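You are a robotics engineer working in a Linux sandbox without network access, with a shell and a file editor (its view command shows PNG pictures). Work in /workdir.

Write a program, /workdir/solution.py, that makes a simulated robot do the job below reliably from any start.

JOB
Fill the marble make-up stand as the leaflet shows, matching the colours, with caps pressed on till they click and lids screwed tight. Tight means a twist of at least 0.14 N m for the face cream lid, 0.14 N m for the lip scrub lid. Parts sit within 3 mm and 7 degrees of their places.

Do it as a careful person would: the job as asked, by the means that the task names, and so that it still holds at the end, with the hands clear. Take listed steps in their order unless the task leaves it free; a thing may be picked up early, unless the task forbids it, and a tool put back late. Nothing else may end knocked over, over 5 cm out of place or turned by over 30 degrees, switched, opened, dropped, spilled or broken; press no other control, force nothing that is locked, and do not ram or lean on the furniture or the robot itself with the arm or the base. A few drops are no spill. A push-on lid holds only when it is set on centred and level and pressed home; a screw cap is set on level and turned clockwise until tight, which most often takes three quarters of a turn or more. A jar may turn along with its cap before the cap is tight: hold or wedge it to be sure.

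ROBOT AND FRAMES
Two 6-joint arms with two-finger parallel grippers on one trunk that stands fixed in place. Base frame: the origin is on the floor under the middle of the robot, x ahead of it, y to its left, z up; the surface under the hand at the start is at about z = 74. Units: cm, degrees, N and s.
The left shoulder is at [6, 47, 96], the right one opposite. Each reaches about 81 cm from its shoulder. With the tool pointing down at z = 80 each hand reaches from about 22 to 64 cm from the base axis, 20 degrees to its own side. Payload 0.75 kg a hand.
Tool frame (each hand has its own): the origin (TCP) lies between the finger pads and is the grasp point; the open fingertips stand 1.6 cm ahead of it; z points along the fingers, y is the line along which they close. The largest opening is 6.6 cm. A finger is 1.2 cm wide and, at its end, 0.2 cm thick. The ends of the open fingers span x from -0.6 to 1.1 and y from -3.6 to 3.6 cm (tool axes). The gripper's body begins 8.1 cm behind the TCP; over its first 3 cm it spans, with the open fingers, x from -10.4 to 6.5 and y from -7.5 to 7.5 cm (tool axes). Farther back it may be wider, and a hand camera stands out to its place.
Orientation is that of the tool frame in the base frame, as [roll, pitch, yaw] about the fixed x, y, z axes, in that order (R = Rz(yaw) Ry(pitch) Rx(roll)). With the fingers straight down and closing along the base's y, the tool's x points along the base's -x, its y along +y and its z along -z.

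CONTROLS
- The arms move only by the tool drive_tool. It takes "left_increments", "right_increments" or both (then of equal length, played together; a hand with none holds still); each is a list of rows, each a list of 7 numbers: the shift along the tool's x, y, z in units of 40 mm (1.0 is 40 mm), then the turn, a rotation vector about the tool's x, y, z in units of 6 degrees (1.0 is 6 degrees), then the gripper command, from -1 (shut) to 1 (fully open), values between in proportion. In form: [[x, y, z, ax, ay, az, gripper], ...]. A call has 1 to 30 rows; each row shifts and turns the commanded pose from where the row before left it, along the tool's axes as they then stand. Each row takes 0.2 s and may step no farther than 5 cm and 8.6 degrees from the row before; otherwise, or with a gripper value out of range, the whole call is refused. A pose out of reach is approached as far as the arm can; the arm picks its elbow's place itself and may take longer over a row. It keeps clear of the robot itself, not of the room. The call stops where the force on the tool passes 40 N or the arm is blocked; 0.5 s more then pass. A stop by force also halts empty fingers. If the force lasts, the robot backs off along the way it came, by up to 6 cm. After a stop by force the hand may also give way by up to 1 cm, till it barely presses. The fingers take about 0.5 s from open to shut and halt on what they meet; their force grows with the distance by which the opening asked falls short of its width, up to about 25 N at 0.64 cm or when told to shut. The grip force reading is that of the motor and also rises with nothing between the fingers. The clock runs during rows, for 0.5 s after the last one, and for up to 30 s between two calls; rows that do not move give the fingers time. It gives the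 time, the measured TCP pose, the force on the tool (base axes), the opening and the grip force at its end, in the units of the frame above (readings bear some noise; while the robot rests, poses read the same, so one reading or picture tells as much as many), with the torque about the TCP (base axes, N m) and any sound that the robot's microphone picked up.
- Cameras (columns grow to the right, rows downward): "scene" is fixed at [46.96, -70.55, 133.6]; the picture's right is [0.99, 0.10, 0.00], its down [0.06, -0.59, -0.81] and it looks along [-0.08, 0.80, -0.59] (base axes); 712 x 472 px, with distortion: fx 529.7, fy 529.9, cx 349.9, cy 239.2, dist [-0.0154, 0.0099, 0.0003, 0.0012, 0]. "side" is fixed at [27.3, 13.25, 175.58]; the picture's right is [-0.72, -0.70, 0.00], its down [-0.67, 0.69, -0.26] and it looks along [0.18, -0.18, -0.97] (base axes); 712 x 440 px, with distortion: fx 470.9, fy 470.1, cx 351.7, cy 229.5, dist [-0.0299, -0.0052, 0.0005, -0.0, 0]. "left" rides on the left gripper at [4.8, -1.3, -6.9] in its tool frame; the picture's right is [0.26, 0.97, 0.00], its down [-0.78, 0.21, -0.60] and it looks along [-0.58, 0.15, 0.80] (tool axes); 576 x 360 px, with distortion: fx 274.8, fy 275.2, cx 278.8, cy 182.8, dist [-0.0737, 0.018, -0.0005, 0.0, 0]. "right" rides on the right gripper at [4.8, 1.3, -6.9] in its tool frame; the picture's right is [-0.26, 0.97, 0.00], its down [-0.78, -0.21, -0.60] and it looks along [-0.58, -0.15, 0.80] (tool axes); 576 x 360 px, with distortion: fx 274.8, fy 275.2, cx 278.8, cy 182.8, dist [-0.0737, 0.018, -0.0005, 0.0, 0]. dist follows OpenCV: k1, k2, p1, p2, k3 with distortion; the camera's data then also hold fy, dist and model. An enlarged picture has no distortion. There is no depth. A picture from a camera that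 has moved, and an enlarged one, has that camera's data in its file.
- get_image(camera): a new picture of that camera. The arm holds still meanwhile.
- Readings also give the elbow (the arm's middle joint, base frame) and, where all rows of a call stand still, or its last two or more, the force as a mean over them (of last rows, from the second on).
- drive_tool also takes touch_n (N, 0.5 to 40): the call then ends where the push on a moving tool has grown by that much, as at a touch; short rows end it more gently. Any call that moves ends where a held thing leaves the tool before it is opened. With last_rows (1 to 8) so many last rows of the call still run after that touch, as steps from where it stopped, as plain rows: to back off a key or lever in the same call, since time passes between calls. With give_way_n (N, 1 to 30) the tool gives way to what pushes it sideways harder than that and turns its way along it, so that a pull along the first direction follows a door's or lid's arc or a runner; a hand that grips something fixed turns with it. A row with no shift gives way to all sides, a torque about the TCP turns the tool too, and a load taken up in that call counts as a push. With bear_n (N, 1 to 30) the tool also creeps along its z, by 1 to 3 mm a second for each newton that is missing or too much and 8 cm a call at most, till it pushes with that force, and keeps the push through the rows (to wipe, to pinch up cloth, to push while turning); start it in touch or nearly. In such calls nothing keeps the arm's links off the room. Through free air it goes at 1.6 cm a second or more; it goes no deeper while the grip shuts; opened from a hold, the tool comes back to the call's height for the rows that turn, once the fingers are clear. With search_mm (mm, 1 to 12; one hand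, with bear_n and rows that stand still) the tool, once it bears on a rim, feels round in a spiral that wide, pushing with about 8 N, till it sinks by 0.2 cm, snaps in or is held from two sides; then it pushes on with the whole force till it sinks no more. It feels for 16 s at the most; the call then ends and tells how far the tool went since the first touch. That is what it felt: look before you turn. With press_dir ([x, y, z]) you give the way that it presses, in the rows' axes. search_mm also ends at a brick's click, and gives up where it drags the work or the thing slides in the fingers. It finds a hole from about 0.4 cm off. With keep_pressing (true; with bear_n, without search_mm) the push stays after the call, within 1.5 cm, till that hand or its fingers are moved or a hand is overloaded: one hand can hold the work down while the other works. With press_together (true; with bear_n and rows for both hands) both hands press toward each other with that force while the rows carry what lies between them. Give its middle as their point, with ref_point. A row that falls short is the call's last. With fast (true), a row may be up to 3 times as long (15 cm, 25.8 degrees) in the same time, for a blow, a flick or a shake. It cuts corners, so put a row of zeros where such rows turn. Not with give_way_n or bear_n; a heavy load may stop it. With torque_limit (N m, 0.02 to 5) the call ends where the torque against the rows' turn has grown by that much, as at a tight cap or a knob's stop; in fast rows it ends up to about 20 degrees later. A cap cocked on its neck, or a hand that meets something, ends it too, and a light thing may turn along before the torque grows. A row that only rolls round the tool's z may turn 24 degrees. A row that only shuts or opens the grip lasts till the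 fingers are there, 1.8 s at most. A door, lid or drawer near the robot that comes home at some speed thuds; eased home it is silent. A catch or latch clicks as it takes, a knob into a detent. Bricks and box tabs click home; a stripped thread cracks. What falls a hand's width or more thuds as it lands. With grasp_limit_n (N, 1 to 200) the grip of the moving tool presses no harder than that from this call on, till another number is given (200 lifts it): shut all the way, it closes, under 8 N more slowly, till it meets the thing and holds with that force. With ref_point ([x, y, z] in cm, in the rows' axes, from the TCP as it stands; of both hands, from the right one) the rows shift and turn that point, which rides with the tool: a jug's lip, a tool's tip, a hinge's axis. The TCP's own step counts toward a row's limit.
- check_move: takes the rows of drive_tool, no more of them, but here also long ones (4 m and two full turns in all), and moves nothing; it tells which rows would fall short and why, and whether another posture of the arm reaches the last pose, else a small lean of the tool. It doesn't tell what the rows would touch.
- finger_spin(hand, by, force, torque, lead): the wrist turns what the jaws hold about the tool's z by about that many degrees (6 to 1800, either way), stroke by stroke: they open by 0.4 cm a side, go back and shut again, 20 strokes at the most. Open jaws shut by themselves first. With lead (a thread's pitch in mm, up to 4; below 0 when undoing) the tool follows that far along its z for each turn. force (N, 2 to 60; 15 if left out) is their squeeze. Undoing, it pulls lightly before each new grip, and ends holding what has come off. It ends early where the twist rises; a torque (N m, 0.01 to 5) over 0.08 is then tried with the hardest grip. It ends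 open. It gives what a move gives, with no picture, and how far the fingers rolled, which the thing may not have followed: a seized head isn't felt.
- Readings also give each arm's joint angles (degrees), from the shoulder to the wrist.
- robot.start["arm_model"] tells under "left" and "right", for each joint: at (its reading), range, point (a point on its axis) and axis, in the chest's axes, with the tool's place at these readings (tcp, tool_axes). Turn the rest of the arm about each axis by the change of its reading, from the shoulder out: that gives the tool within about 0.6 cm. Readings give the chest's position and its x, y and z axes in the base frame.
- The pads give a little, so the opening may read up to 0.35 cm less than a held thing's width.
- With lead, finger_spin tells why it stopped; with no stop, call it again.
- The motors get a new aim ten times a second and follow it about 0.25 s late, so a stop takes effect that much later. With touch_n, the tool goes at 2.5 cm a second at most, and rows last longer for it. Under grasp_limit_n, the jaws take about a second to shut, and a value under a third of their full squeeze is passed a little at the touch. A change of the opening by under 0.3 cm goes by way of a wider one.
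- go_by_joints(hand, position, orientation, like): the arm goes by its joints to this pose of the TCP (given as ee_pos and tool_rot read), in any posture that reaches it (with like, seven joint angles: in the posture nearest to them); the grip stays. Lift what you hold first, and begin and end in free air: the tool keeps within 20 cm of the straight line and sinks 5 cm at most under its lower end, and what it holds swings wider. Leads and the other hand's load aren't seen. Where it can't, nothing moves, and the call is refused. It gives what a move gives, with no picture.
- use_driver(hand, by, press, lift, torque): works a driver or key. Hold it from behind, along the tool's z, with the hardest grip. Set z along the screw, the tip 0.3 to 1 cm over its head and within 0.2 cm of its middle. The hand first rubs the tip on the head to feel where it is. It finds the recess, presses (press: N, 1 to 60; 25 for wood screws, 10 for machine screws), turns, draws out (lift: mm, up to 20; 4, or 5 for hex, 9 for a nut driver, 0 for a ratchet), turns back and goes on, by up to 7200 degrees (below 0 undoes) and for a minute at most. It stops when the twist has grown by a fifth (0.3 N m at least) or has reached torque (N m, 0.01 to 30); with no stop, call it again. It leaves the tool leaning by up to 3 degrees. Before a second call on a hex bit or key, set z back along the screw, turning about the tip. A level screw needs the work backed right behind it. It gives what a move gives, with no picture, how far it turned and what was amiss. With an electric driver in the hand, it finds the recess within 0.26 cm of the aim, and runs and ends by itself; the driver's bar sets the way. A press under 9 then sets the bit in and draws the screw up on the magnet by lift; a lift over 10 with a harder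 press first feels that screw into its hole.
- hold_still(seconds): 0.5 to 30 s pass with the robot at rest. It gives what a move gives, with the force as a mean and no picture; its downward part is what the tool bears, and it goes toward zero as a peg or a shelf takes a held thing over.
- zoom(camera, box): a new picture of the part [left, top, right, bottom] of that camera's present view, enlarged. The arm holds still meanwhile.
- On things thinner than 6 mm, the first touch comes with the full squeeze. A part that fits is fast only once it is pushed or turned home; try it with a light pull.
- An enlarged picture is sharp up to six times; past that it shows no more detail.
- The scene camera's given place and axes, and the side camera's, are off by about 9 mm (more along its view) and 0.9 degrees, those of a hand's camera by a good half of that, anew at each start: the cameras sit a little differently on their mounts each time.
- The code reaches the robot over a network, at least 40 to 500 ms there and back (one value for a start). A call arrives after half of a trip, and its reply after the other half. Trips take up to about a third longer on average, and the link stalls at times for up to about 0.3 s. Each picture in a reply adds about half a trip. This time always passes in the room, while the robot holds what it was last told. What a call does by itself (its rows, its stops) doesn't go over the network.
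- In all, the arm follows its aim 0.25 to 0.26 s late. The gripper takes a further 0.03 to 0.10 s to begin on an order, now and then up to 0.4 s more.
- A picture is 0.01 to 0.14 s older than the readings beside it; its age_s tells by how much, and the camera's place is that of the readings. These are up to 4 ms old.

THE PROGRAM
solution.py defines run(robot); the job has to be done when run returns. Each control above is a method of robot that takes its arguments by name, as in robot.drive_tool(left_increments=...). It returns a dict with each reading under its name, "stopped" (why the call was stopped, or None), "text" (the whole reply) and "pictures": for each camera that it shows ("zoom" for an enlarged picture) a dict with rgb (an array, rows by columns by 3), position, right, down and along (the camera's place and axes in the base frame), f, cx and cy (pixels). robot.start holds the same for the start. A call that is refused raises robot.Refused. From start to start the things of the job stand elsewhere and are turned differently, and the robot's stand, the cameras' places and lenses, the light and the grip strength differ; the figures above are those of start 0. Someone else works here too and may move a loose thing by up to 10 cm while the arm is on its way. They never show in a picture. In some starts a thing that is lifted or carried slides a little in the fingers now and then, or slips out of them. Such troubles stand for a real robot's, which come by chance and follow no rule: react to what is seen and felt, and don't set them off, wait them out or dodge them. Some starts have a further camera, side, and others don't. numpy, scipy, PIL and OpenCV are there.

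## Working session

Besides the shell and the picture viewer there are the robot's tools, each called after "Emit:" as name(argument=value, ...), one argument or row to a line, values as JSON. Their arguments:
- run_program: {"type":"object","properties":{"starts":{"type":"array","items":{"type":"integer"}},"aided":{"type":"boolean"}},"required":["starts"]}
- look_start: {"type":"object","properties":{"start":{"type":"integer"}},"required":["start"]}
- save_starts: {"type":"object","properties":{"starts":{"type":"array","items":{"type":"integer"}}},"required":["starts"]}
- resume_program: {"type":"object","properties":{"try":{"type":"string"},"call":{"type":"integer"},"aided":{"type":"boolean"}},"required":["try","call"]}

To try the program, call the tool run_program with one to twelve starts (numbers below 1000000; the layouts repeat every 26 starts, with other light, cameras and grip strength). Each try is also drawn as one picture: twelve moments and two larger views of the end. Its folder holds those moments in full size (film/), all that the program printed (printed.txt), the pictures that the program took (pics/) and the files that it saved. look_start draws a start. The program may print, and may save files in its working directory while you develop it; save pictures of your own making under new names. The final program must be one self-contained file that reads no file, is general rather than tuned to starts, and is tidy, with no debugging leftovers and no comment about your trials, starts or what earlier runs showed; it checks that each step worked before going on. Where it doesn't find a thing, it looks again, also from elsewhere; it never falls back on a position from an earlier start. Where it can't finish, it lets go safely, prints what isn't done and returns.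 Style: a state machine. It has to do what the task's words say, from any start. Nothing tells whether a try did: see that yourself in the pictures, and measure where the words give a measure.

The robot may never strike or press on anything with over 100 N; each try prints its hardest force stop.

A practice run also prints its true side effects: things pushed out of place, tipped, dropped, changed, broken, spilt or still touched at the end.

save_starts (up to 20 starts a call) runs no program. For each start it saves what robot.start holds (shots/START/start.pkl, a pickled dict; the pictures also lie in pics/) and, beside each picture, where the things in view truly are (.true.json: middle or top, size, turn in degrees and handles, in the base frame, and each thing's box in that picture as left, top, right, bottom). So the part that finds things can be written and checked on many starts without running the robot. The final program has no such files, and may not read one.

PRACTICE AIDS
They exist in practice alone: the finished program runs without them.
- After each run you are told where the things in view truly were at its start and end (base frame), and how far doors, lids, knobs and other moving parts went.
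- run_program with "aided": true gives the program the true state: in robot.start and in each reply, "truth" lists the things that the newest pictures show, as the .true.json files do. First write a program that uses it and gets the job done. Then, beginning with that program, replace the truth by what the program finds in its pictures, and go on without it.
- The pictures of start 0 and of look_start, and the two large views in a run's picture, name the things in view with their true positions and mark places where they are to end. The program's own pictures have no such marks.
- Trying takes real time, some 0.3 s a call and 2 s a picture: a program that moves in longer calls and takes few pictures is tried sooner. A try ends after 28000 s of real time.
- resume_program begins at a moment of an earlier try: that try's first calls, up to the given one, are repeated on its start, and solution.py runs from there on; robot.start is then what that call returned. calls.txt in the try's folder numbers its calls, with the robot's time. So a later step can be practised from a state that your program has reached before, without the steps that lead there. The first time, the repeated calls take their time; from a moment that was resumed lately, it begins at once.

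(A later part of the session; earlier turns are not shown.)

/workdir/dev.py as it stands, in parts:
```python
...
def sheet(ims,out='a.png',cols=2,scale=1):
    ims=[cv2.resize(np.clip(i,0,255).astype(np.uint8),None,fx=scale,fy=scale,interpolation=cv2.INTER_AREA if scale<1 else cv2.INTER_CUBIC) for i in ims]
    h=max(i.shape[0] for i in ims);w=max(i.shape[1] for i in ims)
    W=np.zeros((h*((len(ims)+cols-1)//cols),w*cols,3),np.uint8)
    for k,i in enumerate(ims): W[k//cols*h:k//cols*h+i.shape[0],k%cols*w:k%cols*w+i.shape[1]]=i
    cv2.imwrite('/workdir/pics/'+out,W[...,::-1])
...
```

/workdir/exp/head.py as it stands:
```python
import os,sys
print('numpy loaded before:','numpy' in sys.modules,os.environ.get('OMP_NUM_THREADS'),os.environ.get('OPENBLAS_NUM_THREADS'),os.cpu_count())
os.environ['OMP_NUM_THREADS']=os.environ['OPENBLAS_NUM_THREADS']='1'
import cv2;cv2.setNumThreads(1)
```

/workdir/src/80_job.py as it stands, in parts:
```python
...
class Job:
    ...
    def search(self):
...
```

```bash
cd /workdir && awk '/t=920.4/{f=1} f{print; n++} n>48{exit}' runs/018_start33/printed.txt | cut -c1-200; echo ......; awk '/t=2548.7/{f=1} f{print; n++} n>7{exit}' runs/018_start33/printed.txt | cut -c1-200; echo; awk '/t=985.1/{f=1} f{print; n++} n>34{exit}' runs/018_start38/printed.txt | cut -c1-200
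```

```text
== t=920.4 real=942 cpu=113 mem=349 PICK yellow lid at [38.5  1.4 76. ] lean 90 left cost 9.5 tilt 30 grip 1.15 halt None
    seen 0.98 [-0.4  0.3 -0.2] d40
    seen 0.98 [ 0.7 -0.2 -0.9] d41
    seen 0.97 [0.3 0.1 0.1] d42
    shut  op 3.72 push 1.4 TRUE [37.8, 1.5, 75.9] foot 73.5 tilt 90 yaw -152.0 
    ~~ 986.7 CARRY INHAND lip scrub lid [ 0.3 13.8 -4.4] [54.0, 0.8, 85.8] tilt 8 op 3.72 stop None 
    held stand [ 1.4 -0.8] slip [-0.6  0.3 -0.6] [-0.   2.8 -0.8] base [-0.1  0.4] [ 0.1 -0.2] 108/109 59/82 23/23 197/199 36/38 105/132 lean 2.7 err [ 2.6  0.5 -0.5] truetilt 1 d43
    held stand [-0.1  0.2] slip [ 0.5  0.1 -0.4] [ 0.4 -2.6  1.5] base [0.3 0.1] [ 0.2 -0. ] 152/172 42/82 7/7 241/241 33/36 76/82 lean 2.7 err [ 1.5  0.2 -0.5] truetilt 3 d44
    gate [ 0.5  0.2 11.2] op 3.72 push 3.3 TRUE [54.8, 0.2, 80.6] foot 79.8 tilt 1 yaw 152.0 
    down [ 0.4 -0.2  2.8] op 3.72 push 9.0 TRUE [54.8, 0.1, 79.8] foot 79.0 tilt 1 yaw 152.0 
    ~~ 1039.0 TIGHTEN MOVED lip scrub pot [54.9, 0.2, 77.7] -> [55.3, 0.3, 78.3] tilt 19 yaw -83.0 
!!  tighten, yellow lid: the fingers haven't got it
== 1039.0 RECOVER yellow lid TRUE [55.9, 0.5, 80.2] foot 78.7 tilt 19 yaw 128.0
    ~~ 1041.0 RECOVER MOVED lip scrub pot [55.3, 0.3, 78.3] -> [55.0, 0.3, 78.0] tilt 9 yaw -84.0 
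    ~~ 1043.1 RECOVER MOVED lip scrub pot [55.0, 0.3, 78.0] -> [55.4, 0.8, 78.9] tilt 42 yaw -84.0 
!!  tighten, yellow lid: the fingers haven't got it
== 1124.7 RECOVER yellow lid TRUE [56.7, 1.3, 80.5] foot 78.6 tilt 42 yaw 115.0
!!  tighten, yellow lid: the fingers haven't got it
== 1209.1 RECOVER yellow lid TRUE [56.7, 1.3, 80.5] foot 78.6 tilt 42 yaw 115.0
    ~~ 1265.7 TIGHTEN MOVED lip scrub pot [55.5, 0.8, 78.9] -> [54.7, 0.1, 78.2] tilt 20 yaw -85.0 
    ~~ 1296.0 TIGHTEN MOVED lip scrub pot [54.7, 0.1, 78.2] -> [55.1, 0.2, 78.4] tilt 28 yaw -83.0 
    ~~ 1304.2 TIGHTEN MOVED lip scrub pot [55.4, 0.1, 78.6] -> [54.8, 0.2, 77.6] tilt 0 yaw -84.0 
    turn 120 tw 0.02 (78.9, 96.0, 5) 
    ~~ 1336.0 TIGHTEN MOVED lip scrub pot [54.9, 0.3, 77.9] -> [54.8, 0.1, 77.6] tilt 0 yaw -85.0 
    turn 240 tw 0.05 (78.9, 75.0, 2) 
    turn 330 tw 0.19 (79.1, 59.0, 4) 
    turn 360 tw 0.13 (79.1, 57.0, 4) 
    ~~ 1480.7 TIGHTEN MOVED lip scrub pot [55.0, 0.1, 78.0] -> [54.8, 0.1, 77.6] tilt 0 yaw -84.0 
    turn 480 tw 0.07 (78.8, 34.0, 5) 
    ~~ 1585.1 TIGHTEN MOVED lip scrub pot [54.9, 0.2, 77.8] -> [55.0, 0.3, 78.3] tilt 6 yaw -85.0 
    ~~ 1591.9 TIGHTEN MOVED lip scrub pot [55.1, 0.2, 78.8] -> [54.9, 0.2, 77.6] tilt 0 yaw -84.0 
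    ~~ 1639.0 TIGHTEN MOVED lip scrub pot [54.9, 0.1, 77.7] -> [55.1, 0.1, 78.0] tilt 12 yaw -84.0 
    turn 600 tw 0.12 (78.8, 3.0, 18) 
    ~~ 1648.5 TIGHTEN MOVED lip scrub pot [55.1, 0.1, 78.1] -> [54.9, 0.1, 77.6] tilt 0 yaw -84.0 
    ~~ 1663.0 TIGHTEN MOVED lip scrub pot [55.0, 0.2, 77.9] -> [55.1, 0.3, 78.7] tilt 8 yaw -84.0 
    turn 620 tw 0.18 (79.5, -14.0, 9) 
    turn 623 tw 0.21 (79.5, -15.0, 9) 
    turn 636 tw 0.18 (79.5, -16.0, 9) 
    turn 639 tw 0.18 (79.5, -17.0, 10) 
    turn 642 tw 0.19 (79.5, -18.0, 11) 
    ~~ 1674.1 TIGHTEN MOVED lip scrub pot [55.4, 0.0, 79.0] -> [54.8, 0.2, 77.6] tilt 0 yaw -84.0 
    turn 700 tw 0.20 (78.9, -28.0, 1) 
    turn 720 tw 0.01 (78.9, -29.0, 1) 
    turn 840 tw 0.10 (78.8, -51.0, 2) 
    turn 870 tw 0.21 (79.0, -58.0, 4) 
    turn 873 tw 0.18 (79.0, -58.0, 3) 
    turn 900 tw 0.18 (79.0, -62.0, 5) 
    ~~ 1827.9 TIGHTEN MOVED lip scrub pot [55.0, 0.1, 78.1] -> [54.8, 0.1, 77.6] tilt 0 yaw -83.0 
    turn 960 tw 0.19 (78.9, -75.0, 6) 
......
== t=2548.7 real=2420 cpu=134 mem=349 PICK purple lipstick at [43.7 25.9 74.1] lean 0 left cost 6.2 tilt 35 grip 4.3 halt None
    seen 0.75 [ 0.7 -1.  -0. ] d46
    seen 0.75 [-0.6  0.6  0. ] d47
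!!  pick, purple lipstick: the fingers meet something
== 2625.6 RECOVER purple lipstick TRUE [43.6, 25.2, 77.2] foot 74.0 tilt 0 yaw -104.0
== 2627.3 SEARCH purple lipstick TRUE [43.6, 25.2, 77.2] foot 74.0 tilt 0 yaw -104.0
    found purple lipstick 0.69 [43.7 25.9 77.1] lean 0 err 0.67 TRUE [43.6, 25.2, 77.2] foot 74.0 tilt 0 yaw -104.0
== 2628.8 EXAMINE purple lipstick TRUE [43.6, 25.2, 77.2] foot 74.0 tilt 0 yaw -104.0

== t=985.1 real=1037 cpu=129 mem=349 PICK teal lid at [36.3 -4.8 75.9] lean 90 left cost 8.5 tilt 45 grip 1.15 halt None
    seen 0.94 [-0.5 -0.6 -0.1] d46
    seen 0.96 [ 0.5 -0.  -0.1] d47
    seen 0.94 [0.2 0.5 0.2] d48
    shut  op 3.76 push 5.1 TRUE [37.6, -3.5, 76.0] foot 74.0 tilt 90 yaw -17.0 
    ~~ 1046.8 CARRY INHAND face cream lid [-12.4   5.6   0.9] [44.3, 1.2, 86.4] tilt 73 op 3.76 stop None 
    ~~ 1053.7 CARRY INHAND face cream lid [ -3.9 -19.6   2.6] [52.5, 11.4, 86.2] tilt 9 op 3.76 stop None 
    held stand [0.4 0.4] slip [-1.8  0.5  0.9] [-0.7  2.2 -4. ] base [0.8 0.5] [-0.5 -0.2] 190/190 57/73 6/6 189/190 37/45 84/143 lean 4.5 err [ 1.6 -1.  -0.1] truetilt 1 d49
    held stand [-0.2 -0.3] slip [ 0.4  0.2 -0.2] [-0.3 -2.7 -0.5] base [0.2 0.1] [ 0.  -0.3] 195/197 42/73 7/8 181/182 34/41 77/106 lean 3.0 err [ 1.1 -0.5 -0.4] truetilt 3 d50
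    gate [-0.5  0.6  8.6] op 3.76 push 2.2 TRUE [53.3, 13.0, 80.3] foot 79.5 tilt 3 yaw 104.0 
    down [-1.6 -0.2  3.4] op 3.76 push 6.7 TRUE [53.2, 13.0, 79.8] foot 79.0 tilt 2 yaw 104.0 
    turn 10 tw 0.20 (79.0, 94.0, 2) 
    turn 13 tw 0.18 (79.0, 92.0, 2) 
    turn 16 tw 0.18 (79.0, 89.0, 2) 
    turn 19 tw 0.18 (79.0, 86.0, 2) 
    ~~ 1114.0 TIGHTEN MOVED face cream pot [53.3, 13.1, 77.6] -> [53.3, 13.0, 78.5] tilt 3 yaw -7.0 
    ~~ 1115.5 TIGHTEN MOVED face cream pot [53.3, 13.0, 78.5] -> [53.5, 13.0, 78.8] tilt 3 yaw -12.0 
    ~~ 1120.2 TIGHTEN MOVED face cream pot [53.9, 13.3, 78.9] -> [53.7, 12.9, 78.9] tilt 3 yaw -42.0 
    turn 120 tw 0.15 (80.2, -14.0, 0) 
    turn 130 tw 0.18 (80.1, -24.0, 1) 
    turn 150 tw 0.17 (80.1, -44.0, 1) 
    ~~ 1156.8 TIGHTEN MOVED face cream pot [54.0, 12.6, 78.9] -> [53.4, 13.3, 78.7] tilt 26 yaw -87.0 
    ~~ 1167.4 TIGHTEN MOVED face cream pot [53.3, 13.1, 78.6] -> [53.3, 13.0, 78.9] tilt 10 yaw -87.0 
    turn 190 tw 0.17 (79.8, -81.0, 11) 
    ~~ 1179.2 TIGHTEN MOVED face cream pot [52.8, 12.7, 79.0] -> [52.8, 12.2, 78.9] tilt 0 yaw -143.0 
    ~~ 1202.4 TIGHTEN MOVED face cream pot [52.8, 12.6, 78.9] -> [52.8, 13.1, 78.9] tilt 0 yaw -142.0 
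    turn 240 tw 0.11 (80.1, -131.0, 0) 
    turn 260 tw 0.19 (80.1, -150.0, 1) 
    turn 263 tw 0.19 (80.1, -154.0, 1) 
    turn 266 tw 0.18 (80.1, -157.0, 1) 
    ~~ 1216.5 TIGHTEN MOVED face cream pot [53.0, 13.2, 78.9] -> [52.6, 13.1, 78.8] tilt 0 yaw 163.0 
    ~~ 1226.4 TIGHTEN MOVED face cream pot [52.7, 13.1, 78.9] -> [52.9, 13.1, 79.8] tilt 1 yaw 155.0 
    turn 320 tw 0.19 (81.2, 150.0, 1) 
    ~~ 1236.7 TIGHTEN MOVED face cream pot [53.1, 13.3, 79.9] -> [53.3, 13.1, 78.8] tilt 0 yaw 103.0 
    ~~ 1252.6 TIGHTEN MOVED face cream pot [53.3, 13.2, 78.8] -> [53.1, 13.3, 78.7] tilt 9 yaw 85.0 
```

```bash
cd /workdir && python3 - <<'E'
from dev import *
import re
ims=[]
for f in sorted(glob.glob('runs/018_*/d*_end_*.jpg')):
    im=cv2.imread(f)[...,::-1];n='d%d'%int(re.search(r'/d(\d+)_',f).group(1))
    l=[l for l in open(f.rsplit('/',1)[0]+'/printed.txt') if l.startswith('    end') and l.split()[-1]==n][0]
    im=cv2.resize(im[:,100:],None,fx=.5,fy=.5).copy();cv2.putText(im,f[14:16]+l[7:-1],(2,14),0,.5,(255,255,0));ims.append(im)
sheet(ims,'a.png',5)
E
```

```text
(no output)
```

View /workdir/pics/a.png

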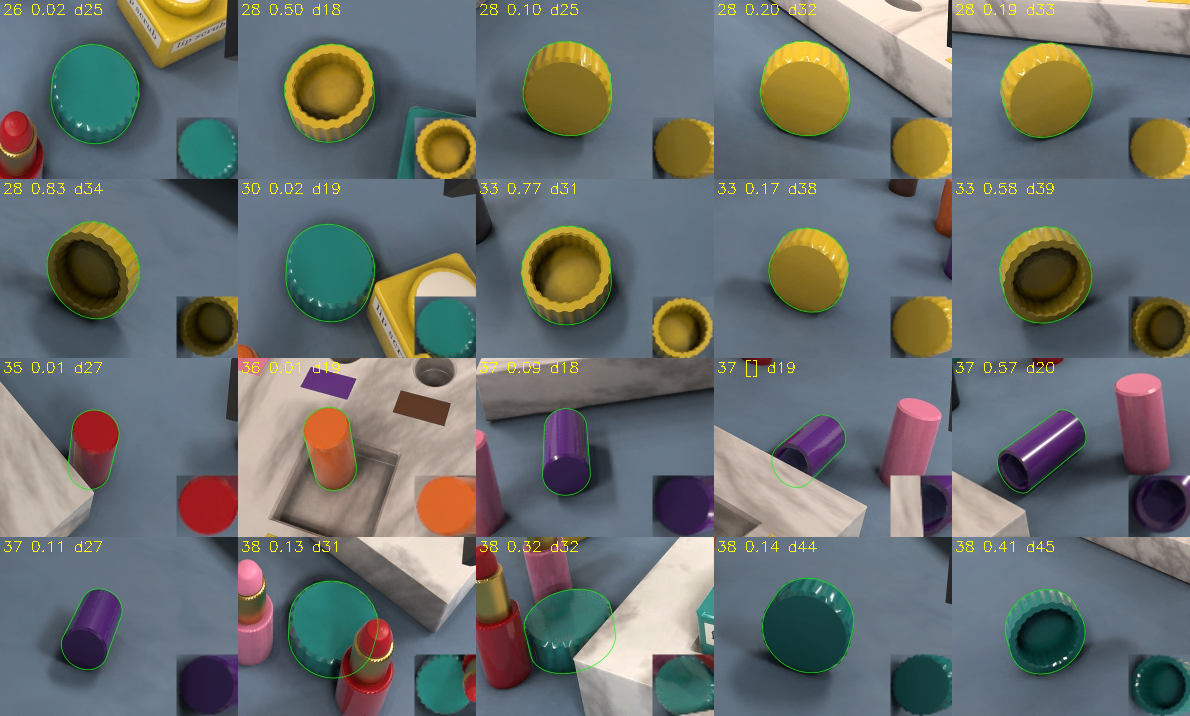

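```bash
cd /workdir && grep -n -m1 -E " 262[0-9]\.[0-9]" runs/018_start33/calls.txt | cut -c1-300; awk '$0~/ 26(1[0-9]|2[0-6])\.[0-9]/' runs/018_start33/calls.txt | cut -c1-220 | head -30; ls runs/018_start33 | grep -v "^d0" ; ls runs/018_start33/pics | wc -l; grep -h -E "tw 0\.(4[2-9]|[5-9])" runs/016_*/printed.txt runs/018_*/printed.txt | cut -c1-60
```

```text
1802:1802 2620.0 s drive_tool
1791 2610.1 s drive_tool
1792 2611.0 s drive_tool
1793 2611.9 s drive_tool
1794 2612.8 s drive_tool
1795 2613.8 s drive_tool
1796 2614.7 s drive_tool
1797 2615.6 s drive_tool
1798 2616.4 s drive_tool
1799 2617.3 s drive_tool
1800 2618.2 s drive_tool
1801 2619.1 s drive_tool
1802 2620.0 s drive_tool
1803 2620.9 s drive_tool
1804 2622.0 s drive_tool
1805 2622.9 s drive_tool
1806 2623.8 s drive_tool
1807 2624.8 s drive_tool
1808 2625.6 s drive_tool
calls.txt
d31_end.pkl
d38_end.pkl
d39_end.pkl
film
film.png
pics
printed.txt
solution.py
views01.pkl
310
    turn 463 tw 0.84 (78.6, -155.0, 1) 
    turn 460 tw 0.62 (78.6, -125.0, 0) 
    turn 460 tw 0.62 (78.6, 162.0, 0) 
    turn 450 tw 0.61 (78.6, -100.0, 1) 
    turn 463 tw 0.53 (78.6, 166.0, 0) 
    turn 472 tw 0.65 (78.6, 144.0, 0) 
    turn 450 tw 0.43 (78.6, 173.0, 1) 
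    turn 460 tw 0.74 (78.6, -162.0, 0) 
    turn 460 tw 0.72 (78.6, 91.0, 0) 
    turn 464 tw 0.56 (78.6, 97.0, 1) 
    turn 463 tw 0.48 (78.6, -99.0, 0) 
    turn 826 tw 0.42 (79.4, 8.0, 5) 
    turn 829 tw 0.80 (79.4, 5.0, 6) 
```

View /workdir/runs/018_start33/d047_seen_purple_lipstick.jpg

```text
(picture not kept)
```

```bash
cd /workdir && wc -l src/* && cat build.sh && cat src/00_head* src/10_geometry* src/20_shapes*
```

```text
   18 src/00_head.py
   99 src/10_geometry.py
   89 src/20_shapes.py
  291 src/30_vision.py
   53 src/40_kinematics.py
  227 src/50_arm.py
  113 src/55_stand.py
  358 src/60_scene.py
   57 src/65_sighting.py
  290 src/70_plan.py
  524 src/80_job.py
 2119 total
#!/bin/bash
cd /workdir
if [ "$1" = final ]; then cat src/*.py | grep -v 'DEBUG\.' > solution.py; else cat exp/head.py src/*.py exp/debug.py "$@" > solution.py; fi
python3 -m py_compile solution.py && wc -l solution.py
import itertools
import math
from collections import namedtuple
from enum import Enum, auto

import cv2
import numpy as np
from numpy import radians
from numpy.linalg import norm
from scipy.optimize import least_squares, lsq_linear
from scipy.spatial import cKDTree
from scipy.spatial.transform import Rotation

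cv2.setNumThreads(1)


class Trouble(Exception):
    """A step didn't work out."""


# ------------------------------------------------------------------ geometry

UP = np.array([0.0, 0.0, 1.0])


def rot_x(a):
    c, s = np.cos(a), np.sin(a)
    return np.array([[1, 0, 0], [0, c, -s], [0, s, c]])


def rot_y(a):
    c, s = np.cos(a), np.sin(a)
    return np.array([[c, 0, s], [0, 1, 0], [-s, 0, c]])


def rot_z(a):
    c, s = np.cos(a), np.sin(a)
    return np.array([[c, -s, 0], [s, c, 0], [0, 0, 1]])


def rot_vec(v):
    return cv2.Rodrigues(np.asarray(v, float))[0]


def vec_rot(R):
    return Rotation.from_matrix(R).as_rotvec()


def frame(R=None, p=(0, 0, 0)):
    T = np.eye(4)
    if R is not None:
        T[:3, :3] = R
    T[:3, 3] = p
    return T


def twist(v):
    """The frame of a shift v[:3] and a rotation vector v[3:]."""
    return frame(rot_vec(v[3:]), v[:3])


def untwist(T):
    return np.r_[T[:3, 3], vec_rot(T[:3, :3])]


def inverse(T):
    return frame(T[:3, :3].T, -T[:3, :3].T @ T[:3, 3])


def apply(T, points):
    return np.asarray(points, float) @ T[:3, :3].T + T[:3, 3]


def shifted(T, d):
    return frame(T[:3, :3], T[:3, 3] + d)


def turned(T, R, about):
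    """The frame T after the rotation R about a point."""
    return frame(R @ T[:3, :3], about + R @ (T[:3, 3] - about))


def between(A, B, share):
    turn = vec_rot(B[:3, :3] @ A[:3, :3].T)
    return frame(rot_vec(turn * share) @ A[:3, :3], A[:3, 3] + (B[:3, 3] - A[:3, 3]) * share)


def align(a, b):
    """The smallest rotation that takes the unit vector a to b."""
    axis = np.cross(a, b)
    size = norm(axis)
    return rot_vec(axis / size * np.arctan2(size, a @ b)) if size > 1e-9 else np.eye(3)


def wrap(a, period=2 * np.pi):
    return (a + period / 2) % period - period / 2


def heading(v):
    return np.arctan2(v[1], v[0])


def lean(T):
    """Degrees between the frame's z and the vertical."""
    return math.degrees(math.acos(max(-1, min(1, T[2, 2]))))


def lying(T):
    return 45 < lean(T) < 135


def plumb(T):
    return abs(lean(T) - 90) > 75


def standing(x, y, z, yaw=0.0):
    return frame(rot_z(yaw), (x, y, z))


# -------------------------------------------------------------------- shapes
# A shape is a list of convex pieces, each a cloud of points in the frame of
# the thing: origin in the middle of its foot, z up. Lengths are in cm. A flat
# piece has a face, which is the direction from which it can be seen.

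Piece = namedtuple("Piece", "colour points face edges_above")
ALL_EDGES, NO_EDGES = -math.inf, math.inf

TABLE_Z = 74.0
STAND_HALF = (13.5, 7.5)
STAND_HEIGHT = 3.0
STICK_COLOURS = ("red", "orange", "pink", "purple", "brown")
POT_COLOURS = ("teal", "yellow")


def lathe(colour, profile, edges_above=ALL_EDGES, face=None, sides=48):
    a = np.linspace(0, 2 * np.pi, sides, endpoint=False)
    rings = [np.c_[r * np.cos(a), r * np.sin(a), np.full(sides, z)] for r, z in profile]
    return Piece(colour, np.vstack(rings), face, edges_above)


def rounded_box(colour, half, height, radius):
    points = []
    for k in range(4):
        corner = rot_z(k * np.pi / 2)
        for a in np.linspace(0, np.pi / 2, 5):
            for b in np.linspace(0, np.pi / 2, 4):
                x, y = half - radius + radius * np.cos(b) * np.array([np.cos(a), np.sin(a)])
                rise = radius * (1 - np.sin(b))
                points += [corner @ [x, y, rise], corner @ [x, y, height - rise]]
    return Piece(colour, np.array(points), None, ALL_EDGES)


def label(colour, u, v, width, depth):
    corners = [(u + i * width / 2, v + j * depth / 2, STAND_HEIGHT) for i in (-1, 1) for j in (-1, 1)]
    return Piece(colour, np.array(corners), UP, ALL_EDGES)


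def shape_of(kind, colour):
    glossy = "glossy " + colour
    if kind == "lipstick":
        return [lathe(glossy, [(0.94, 0), (1, 0.06), (1, 3.1), (0.9, 3.2)]),
                lathe("gold", [(0.74, 3.2), (0.74, 5.2)], NO_EDGES),
                lathe(colour, [(0.58, 5.3), (0.58, 5.55), (0.45, 6.07), (0.15, 6.28)])]
    if kind == "cap":
        return [lathe(glossy, [(1, 0), (1, 3.7), (0.9, 3.8)])]
    if kind == "pot":
        strip = np.array([(2.1, y, z) for y in (-1.72, 1.72) for z in (1.57, 2.55)])
        sides = [rot_z(k * np.pi / 2) for k in range(4)]
        return [rounded_box(colour, 2.1, 2.9, 0.3),
                lathe(colour, [(1.48, 2.9), (1.48, 3.55), (1.35, 3.7)]),
                lathe("grey", [(1.29, 3.71)], face=UP),
                *(Piece("printed grey", strip @ R.T, R[:, 0], NO_EDGES) for R in sides)]
    if kind == "lid":
        return [lathe(colour, [(1.95, 0), (1.95, 1.38), (1.86, 1.48)])]
    return [lathe("black", [(0.98, 0), (1.08, 0.1), (1.08, 3.7)]),
            lathe("gold", [(1.15, 3.7), (1.15, 4.9)], NO_EDGES),
            lathe("brown", [(1.05, 4.9), (1.5, 6.2), (1.65, 7.1), (1.42, 7.8), (0.3, 8.1)])]


# The stand's places from left to right, seen from the robot: the lipsticks'
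# holes and the pots' pockets, each with a coloured label in front of it.
Place = namedtuple("Place", "kind spot label_spot label_size colours")
PLACES = [Place("lipstick", (u, 4.0), (u, 1.6), (2.6, 1.3), STICK_COLOURS) for u in (-10, -5, 0, 5, 10)]
PLACES += [Place("pot", (u, -3.2), (u, -6.4), (4.0, 1.0), POT_COLOURS) for u in (-7.5, 7.5)]
BRUSH_SPOT = (0.0, -3.2)


def stand_shape(colours):
    corners = [(i * STAND_HALF[0], j * STAND_HALF[1], z) for i in (-1, 1) for j in (-1, 1) for z in (0, STAND_HEIGHT)]
    labels = [label(c, *place.label_spot, *place.label_size) for c, place in zip(colours, PLACES) if c]
    return labels + [Piece("grey", np.array(corners), None, STAND_HEIGHT - 0.01)]


# A finger's sections: z, the span of x, and the span of y beyond half the opening.
FINGER = [(1.46, -0.105, 0.88, 0.0, 0.17), (-3.0, -1.72, 1.77, 0.45, 2.15), (-6.0, -3.0, 3.0, 0.7, 3.4),
          (-8.1, -3.0, 3.0, 0.7, 3.4)]


def finger_shape(opening):
    pieces = []
    for side in (1, -1):
        rings = [[(x, side * (opening / 2 + y), z) for x in (x0, x1) for y in (y0, y1)]
                 for z, x0, x1, y0, y1 in FINGER]
        pieces.append(Piece("black", np.array(rings[0] + rings[1]), None, -2.7))
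        pieces.append(Piece("black", np.array(rings[1] + rings[2]), None, NO_EDGES))
    return pieces
```

```bash
cd /workdir && cat src/40_kinematics* src/50_arm*
```

```text
# ---------------------------------------------------------------- kinematics
# Joints: base yaw, shoulder, elbow, forearm roll, wrist pitch, wrist roll.

UPPER_ARM, FOREARM, HAND = math.hypot(30, 5.955), 30.0, 19.97
ELBOW_SET = math.atan2(5.955, 30)
JOINT_LOW = radians([-150, -90, 24, -150, 12, -165])
JOINT_HIGH = radians([150, 67, 165, 150, 120, 165])


def forward(shoulder, q):
    turret = rot_z(q[0])
    forearm = turret @ rot_y(q[1] + q[2])
    wrist = shoulder + turret @ rot_y(q[1] + ELBOW_SET)[:, 2] * UPPER_ARM + forearm[:, 2] * FOREARM
    R = forearm @ rot_z(q[3]) @ rot_y(q[4]) @ rot_z(q[5])
    return frame(R, wrist + HAND * R[:, 2])


def backward(shoulder, T):
    """Joint angles for a tool pose; out of reach, the arm comes out straight."""
    w = T[:3, 3] - HAND * T[:3, 2] - shoulder
    span = norm(w)
    bend = math.acos(min(1.0, (span ** 2 - UPPER_ARM ** 2 - FOREARM ** 2) / (2 * UPPER_ARM * FOREARM)))
    upper = math.acos(w[2] / span) - math.atan2(FOREARM * math.sin(bend), UPPER_ARM + FOREARM * math.cos(bend))
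    yaw = heading(w)
    M = (rot_z(yaw) @ rot_y(upper + bend)).T @ T[:3, :3]
    return np.array([yaw, upper - ELBOW_SET, bend + ELBOW_SET, math.atan2(M[1, 2], M[0, 2]),
                     math.acos(np.clip(M[2, 2], -1, 1)), math.atan2(M[2, 1], -M[2, 0])])


def gravity_load(q):
    """The weight's torque on each joint, as a share of the largest."""
    upper, fore = math.sin(q[1] + ELBOW_SET), math.sin(q[1] + q[2])
    wrist = rot_y(q[1] + q[2]) @ rot_z(q[3])
    hand = wrist @ rot_y(q[4])[:, 2]
    return np.array([0, 0.82 * upper + 0.45 * fore + 0.09 * hand[0], 0.9 * fore + 0.18 * hand[0],
                     -fore * hand[1], wrist[1, 1] * hand[0] - wrist[0, 1] * hand[1], 0])


def joint_margin(q):
    """Degrees to the nearest end of the joints' working ranges."""
    return math.degrees(min((q - JOINT_LOW).min(), (JOINT_HIGH - q).min()))


def tool_axes(azimuth, tilt):
    """Fingers that point down, tilted towards an azimuth, and close level."""
    return rot_z(azimuth) @ rot_y(-tilt) @ np.diag([-1.0, 1.0, -1.0])


def read_pose(reply, side):
    R = Rotation.from_euler("xyz", reply[side + "_tool_rot"], degrees=True).as_matrix()
    return frame(R, reply[side + "_ee_pos"])


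# ---------------------------------------------------------------------- arms

# What the readings may be off by: the joints' zeros, their sag under the arm's
# weight, the shoulder's place and the hand camera's seat.
ERROR_SIGMA = np.r_[[0.03] * 6, [0.007] * 4, [0.1] * 3, 0.5, 0.5, 1.0, [0.01] * 3]
# How far the command must lead a joint before friction lets it follow.
PLAY = radians([0.22, 0.65, 0.08, 0, 0, 0])
# How freely each joint may be used for steering.
STEERING = radians([1, 0.15, 0.4, 1, 1, 1])
FREE_PUSH = 4.5     # friction alone reads as up to this upward force
# Degrees of the elbow: nearly straight, the arm reads its friction as a great force.
LEAST_ELBOW, EASY_ELBOW = 23, 33
WIDEST = 6.6
WHOLE_PICTURE = (0, 0, 576, 360)
SIGHT = rot_y(radians(-16)) @ UP


class Arm:
    """An arm: its readings, where its hand truly is, and how to move it."""

    def __init__(self, robot, side):
        self.robot, self.side = robot, side
        self.sign = 1 if side == "left" else -1
        self.shoulder = np.add(robot.start["chest position"], robot.start["arm_model"][side]["point"][1])
        picture = robot.start["pictures"][side]
        self.seat = inverse(read_pose(robot.start, side)) @ camera_frame(picture)
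        self.focal, self.principal = 0.97 * picture["f"], np.array([picture["cx"], picture["cy"]])
        self.errors = np.zeros(len(ERROR_SIGMA))
        self.base = np.eye(4)
        self.gain = np.ones(3)
        self.lag, self.strain = np.zeros(6), np.zeros(6)
        self.grip = WIDEST
        self.heard = ""
        self.read(robot.start)

    def read(self, reply):
        self.reply = reply
        self.q = backward(self.shoulder, read_pose(reply, self.side))
        self.opening = reply[self.side + "_opening"]
        self.push = reply[self.side + "_contact_force"][2]
        self.roll_torque = -read_pose(reply, self.side)[:3, 2] @ reply[self.side + "_torque"]

    def pose_at(self, q, errors=None):
        e = self.errors if errors is None else errors
        return self.base @ forward(self.shoulder + e[10:13], q + e[:6] + np.r_[0, e[6:10], 0] * gravity_load(q))

    def mount(self, errors=None):
        return self.seat @ twist((self.errors if errors is None else errors)[13:19])

    def joints_for(self, T):
        e = self.errors
        q = backward(self.shoulder + e[10:13], inverse(self.base) @ T) - e[:6]
        return q - np.r_[0, e[6:10], 0] * gravity_load(q)

    def margin(self, T):
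        return joint_margin(self.joints_for(T))

    def elbow_at(self, T):
        return math.degrees(self.joints_for(T)[2])

    def within_reach(self, T):
        """The pose, if need be with the fingers tilted outwards so that the elbow stays bent."""
        axis = rot_z(self.bearing(T[:3, 3]))[:, 1]
        poses = [turned(T, rot_vec(-radians(degrees) * axis), T[:3, 3]) for degrees in range(30)]
        return next((pose for pose in poses if self.elbow_at(pose) > EASY_ELBOW), T)

    def links(self, q):
        """Points along the upper arm and the forearm."""
        elbow = self.shoulder + (rot_z(q[0]) @ rot_y(q[1] + ELBOW_SET))[:, 2] * UPPER_ARM
        wrist = apply(self.pose_at(q), -HAND * UP)
        return np.vstack([np.linspace(self.shoulder, elbow, 7), np.linspace(elbow, wrist, 7)])

    @property
    def pose(self):
        return self.pose_at(self.q)

    def bearing(self, point):
        return heading(point - self.shoulder)

    def gaze(self, target, swing, tilt, distance, roll=0.0):
        """The tool pose that shows a point clear of the fingers. Angles in degrees."""
        azimuth = self.bearing(target) + self.sign * radians(swing)
        R = tool_axes(azimuth, radians(tilt)) @ rot_z(self.sign * radians(roll))
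        return frame(R, target - R @ (SIGHT * distance + self.seat[:3, 3]))

    def reachable_gaze(self, target, swing, tilt, distance, roll=0.0, lowest=TABLE_Z + 14):
        """The gaze nearest to the one asked for that the arm can take up, high enough over the table."""
        changes = itertools.product((0, 5, 10, 15, 20, 30, 40), (0, 3, 6, 10, 15), (1, 0.6, 0.3))
        for more_tilt, farther, share in sorted(changes, key=lambda c: c[0] + 2 * c[1] - 30 * c[2]):
            T = self.gaze(target, swing * share, min(tilt + more_tilt, 55), distance + farther, roll)
            if self.margin(T) > 2 and T[2, 3] > lowest:
                return T
        return None

    def box_around(self, point, radius):
        """The part of the picture that shows so many cm around a point."""
        local = apply(inverse(self.pose @ self.mount()), point)
        size = np.array(WHOLE_PICTURE[2:]) / 2
        half = size * np.clip(self.focal * radius / local[2] / size[1], 0.2, 1)
        middle = np.clip(self.principal + self.focal * local[:2] / local[2], half, 2 * size - half)
        return (*(middle - half), *(middle + half))

    def look(self, box=WHOLE_PICTURE):
        picture = self.robot.zoom(camera=self.side, box=[float(b) for b in box])["pictures"]["zoom"]
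        view = View(picture, self.gain)
        self.gain = view.gain
        view.q = backward(self.shoulder, camera_frame(picture) @ inverse(self.seat))
        view.opening = self.opening
        self.register(view)
        return view

    def register(self, view):
        """Gives a view of this hand's camera its place, and masks the fingers out."""
        view.tool = self.pose_at(view.q)
        view.pose = view.tool @ self.mount()
        fingers = view.cover(finger_shape(view.opening), inverse(self.mount()), grow=int(view.f / 90))
        view.clear = 1 - fingers

    def drive(self, path, still=0):
        """Leads the arm through joint readings, with each command ahead by the joints' play."""
        before, T = self.q, forward(self.shoulder, self.q + self.lag)
        grip = float(np.clip(2 * self.grip / WIDEST - 1, -1, 1))
        rows = []
        for q in path:
            self.lag = np.where(np.abs(q - before) > 1e-4, np.sign(q - before) * PLAY, self.lag)
            before, aim = q, forward(self.shoulder, q + self.lag)
            whole = untwist(inverse(T) @ aim)
            for left in range(int(max(norm(whole[:3]) / 4.5, norm(whole[3:]) / radians(8))) + 1, 0, -1):
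                step = untwist(inverse(T) @ aim) / left
                rows.append([*map(float, step[:3] / 4), *map(float, np.degrees(step[3:]) / 6), grip])
                T = T @ twist(step)
        rows += [[0.0] * 6 + [grip]] * still
        for i in range(0, len(rows), 30):
            reply = self.robot.drive_tool(**{self.side + "_increments": rows[i:i + 30]})
            self.read(reply)
            self.heard += str(reply.get("heard", ""))
            if reply["stopped"]:
                self.lag, self.strain = np.zeros(6), np.zeros(6)
                raise Trouble(reply["stopped"])

    def travel(self, T):
        """Moves by the joints, on a way that doesn't sag below its ends."""
        start, goal = self.pose, self.joints_for(T)
        turn = np.degrees(np.abs(goal - self.q).max())
        count = int(max(norm(T[:3, 3] - start[:3, 3]) / 2.2, turn / 2.6)) + 2
        path = []
        for share in (1 - np.cos(np.linspace(0, np.pi, count + 1)[1:])) / 2:
            P = self.pose_at(self.q + share * (goal - self.q))
            P[2, 3] = max(P[2, 3], start[2, 3] + share * (T[2, 3] - start[2, 3]))
            path.append(self.joints_for(P))
        self.drive(path)

    def slide(self, T):
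        """Moves in a straight line."""
        start = self.pose
        move = untwist(inverse(start) @ T)
        count = int(max(norm(move[:3]), np.degrees(norm(move[3:])) / 4)) + 1
        self.drive([self.joints_for(between(start, T, (i + 1) / count)) for i in range(count)])

    def swing(self, centre, degrees):
        """Turns the hand about the vertical through a point."""
        start, count = self.pose, int(abs(degrees) / 4) + 1
        angles = np.linspace(0, radians(degrees), count + 1)[1:]
        self.drive([self.joints_for(turned(start, rot_z(a), centre)) for a in angles], still=1)

    def jacobian(self, point):
        """How a point of the hand shifts, and how the hand turns, with each joint."""
        P = self.pose
        moved = [self.pose_at(self.q + 1e-4 * e) for e in np.eye(6)]
        return np.array([np.r_[apply(M, point) - apply(P, point), vec_rot(M[:3, :3] @ P[:3, :3].T)] for M in moved]).T / 1e-4

    def nudge(self, T, point, drop, slack=0.0):
        """One step down, which also steers a point of the hand over its place in the pose T.

        The shoulder has much play, so it is never turned back; the wrist makes up for it."""
        J, miss = self.jacobian(point), -self.offset(T, point)[:2]
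        miss *= 0.55 * np.clip(1 - slack / (norm(miss) + 1e-9), 0, 1)
        turn = 0.5 * vec_rot(T[:3, :3] @ self.pose[:3, :3].T)
        weights = 1 / np.r_[0.01, 0.01, 0.03, [radians(0.5)] * 3]
        plain = np.linalg.solve(J, [0, 0, -drop, 0, 0, 0])
        damping = 1 / STEERING
        low = np.r_[-np.inf, 0, [-np.inf] * 4]
        step = lsq_linear(np.vstack([J * weights[:, None], np.diag(damping)]),
                          np.r_[np.r_[miss, -drop, turn] * weights, plain * damping], (low, np.inf)).x
        aim = self.q + step
        self.drive([aim - step / 2, aim])
        self.strain = (self.strain + aim - self.q) * (self.push > FREE_PUSH)

    def offset(self, T, point):
        return apply(self.pose, point) - apply(T, point)

    def lower(self, T, point, height=0.0, force=6.5, slack=0.0):
        """Steps down till a point of the hand is so high over its place in T, or till the hand bears with a force."""
        for _ in range(70):
            left = self.offset(T, point)[2] - height
            if left < 0.1:
                return True
            if self.push > force:
                break
            self.nudge(T, point, min(0.3, 0.75 * left), slack)
        return False

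    def centre(self, T, point, within, lowest):
        """Steers sideways, till the point is well over its place or has sunk too low for that."""
        for _ in range(6):
            d = self.offset(T, point)
            if norm(d[:2]) < within or d[2] < lowest:
                break
            self.nudge(T, point, 0.0)

    def ease_off(self):
        """Takes back what the command has run ahead of a hand that bears on something."""
        if self.strain.any():
            self.drive([self.q - share * self.strain for share in (0.3, 0.6, 0.8)])
        self.strain = np.zeros(6)

    def open_to(self, width):
        self.grip = width
        self.drive([], still=5)

    def holds_something(self):
        return self.grip == 0 and self.opening > 0.5

    def clicked(self):
        return "snap" in self.heard or "click" in self.heard
```

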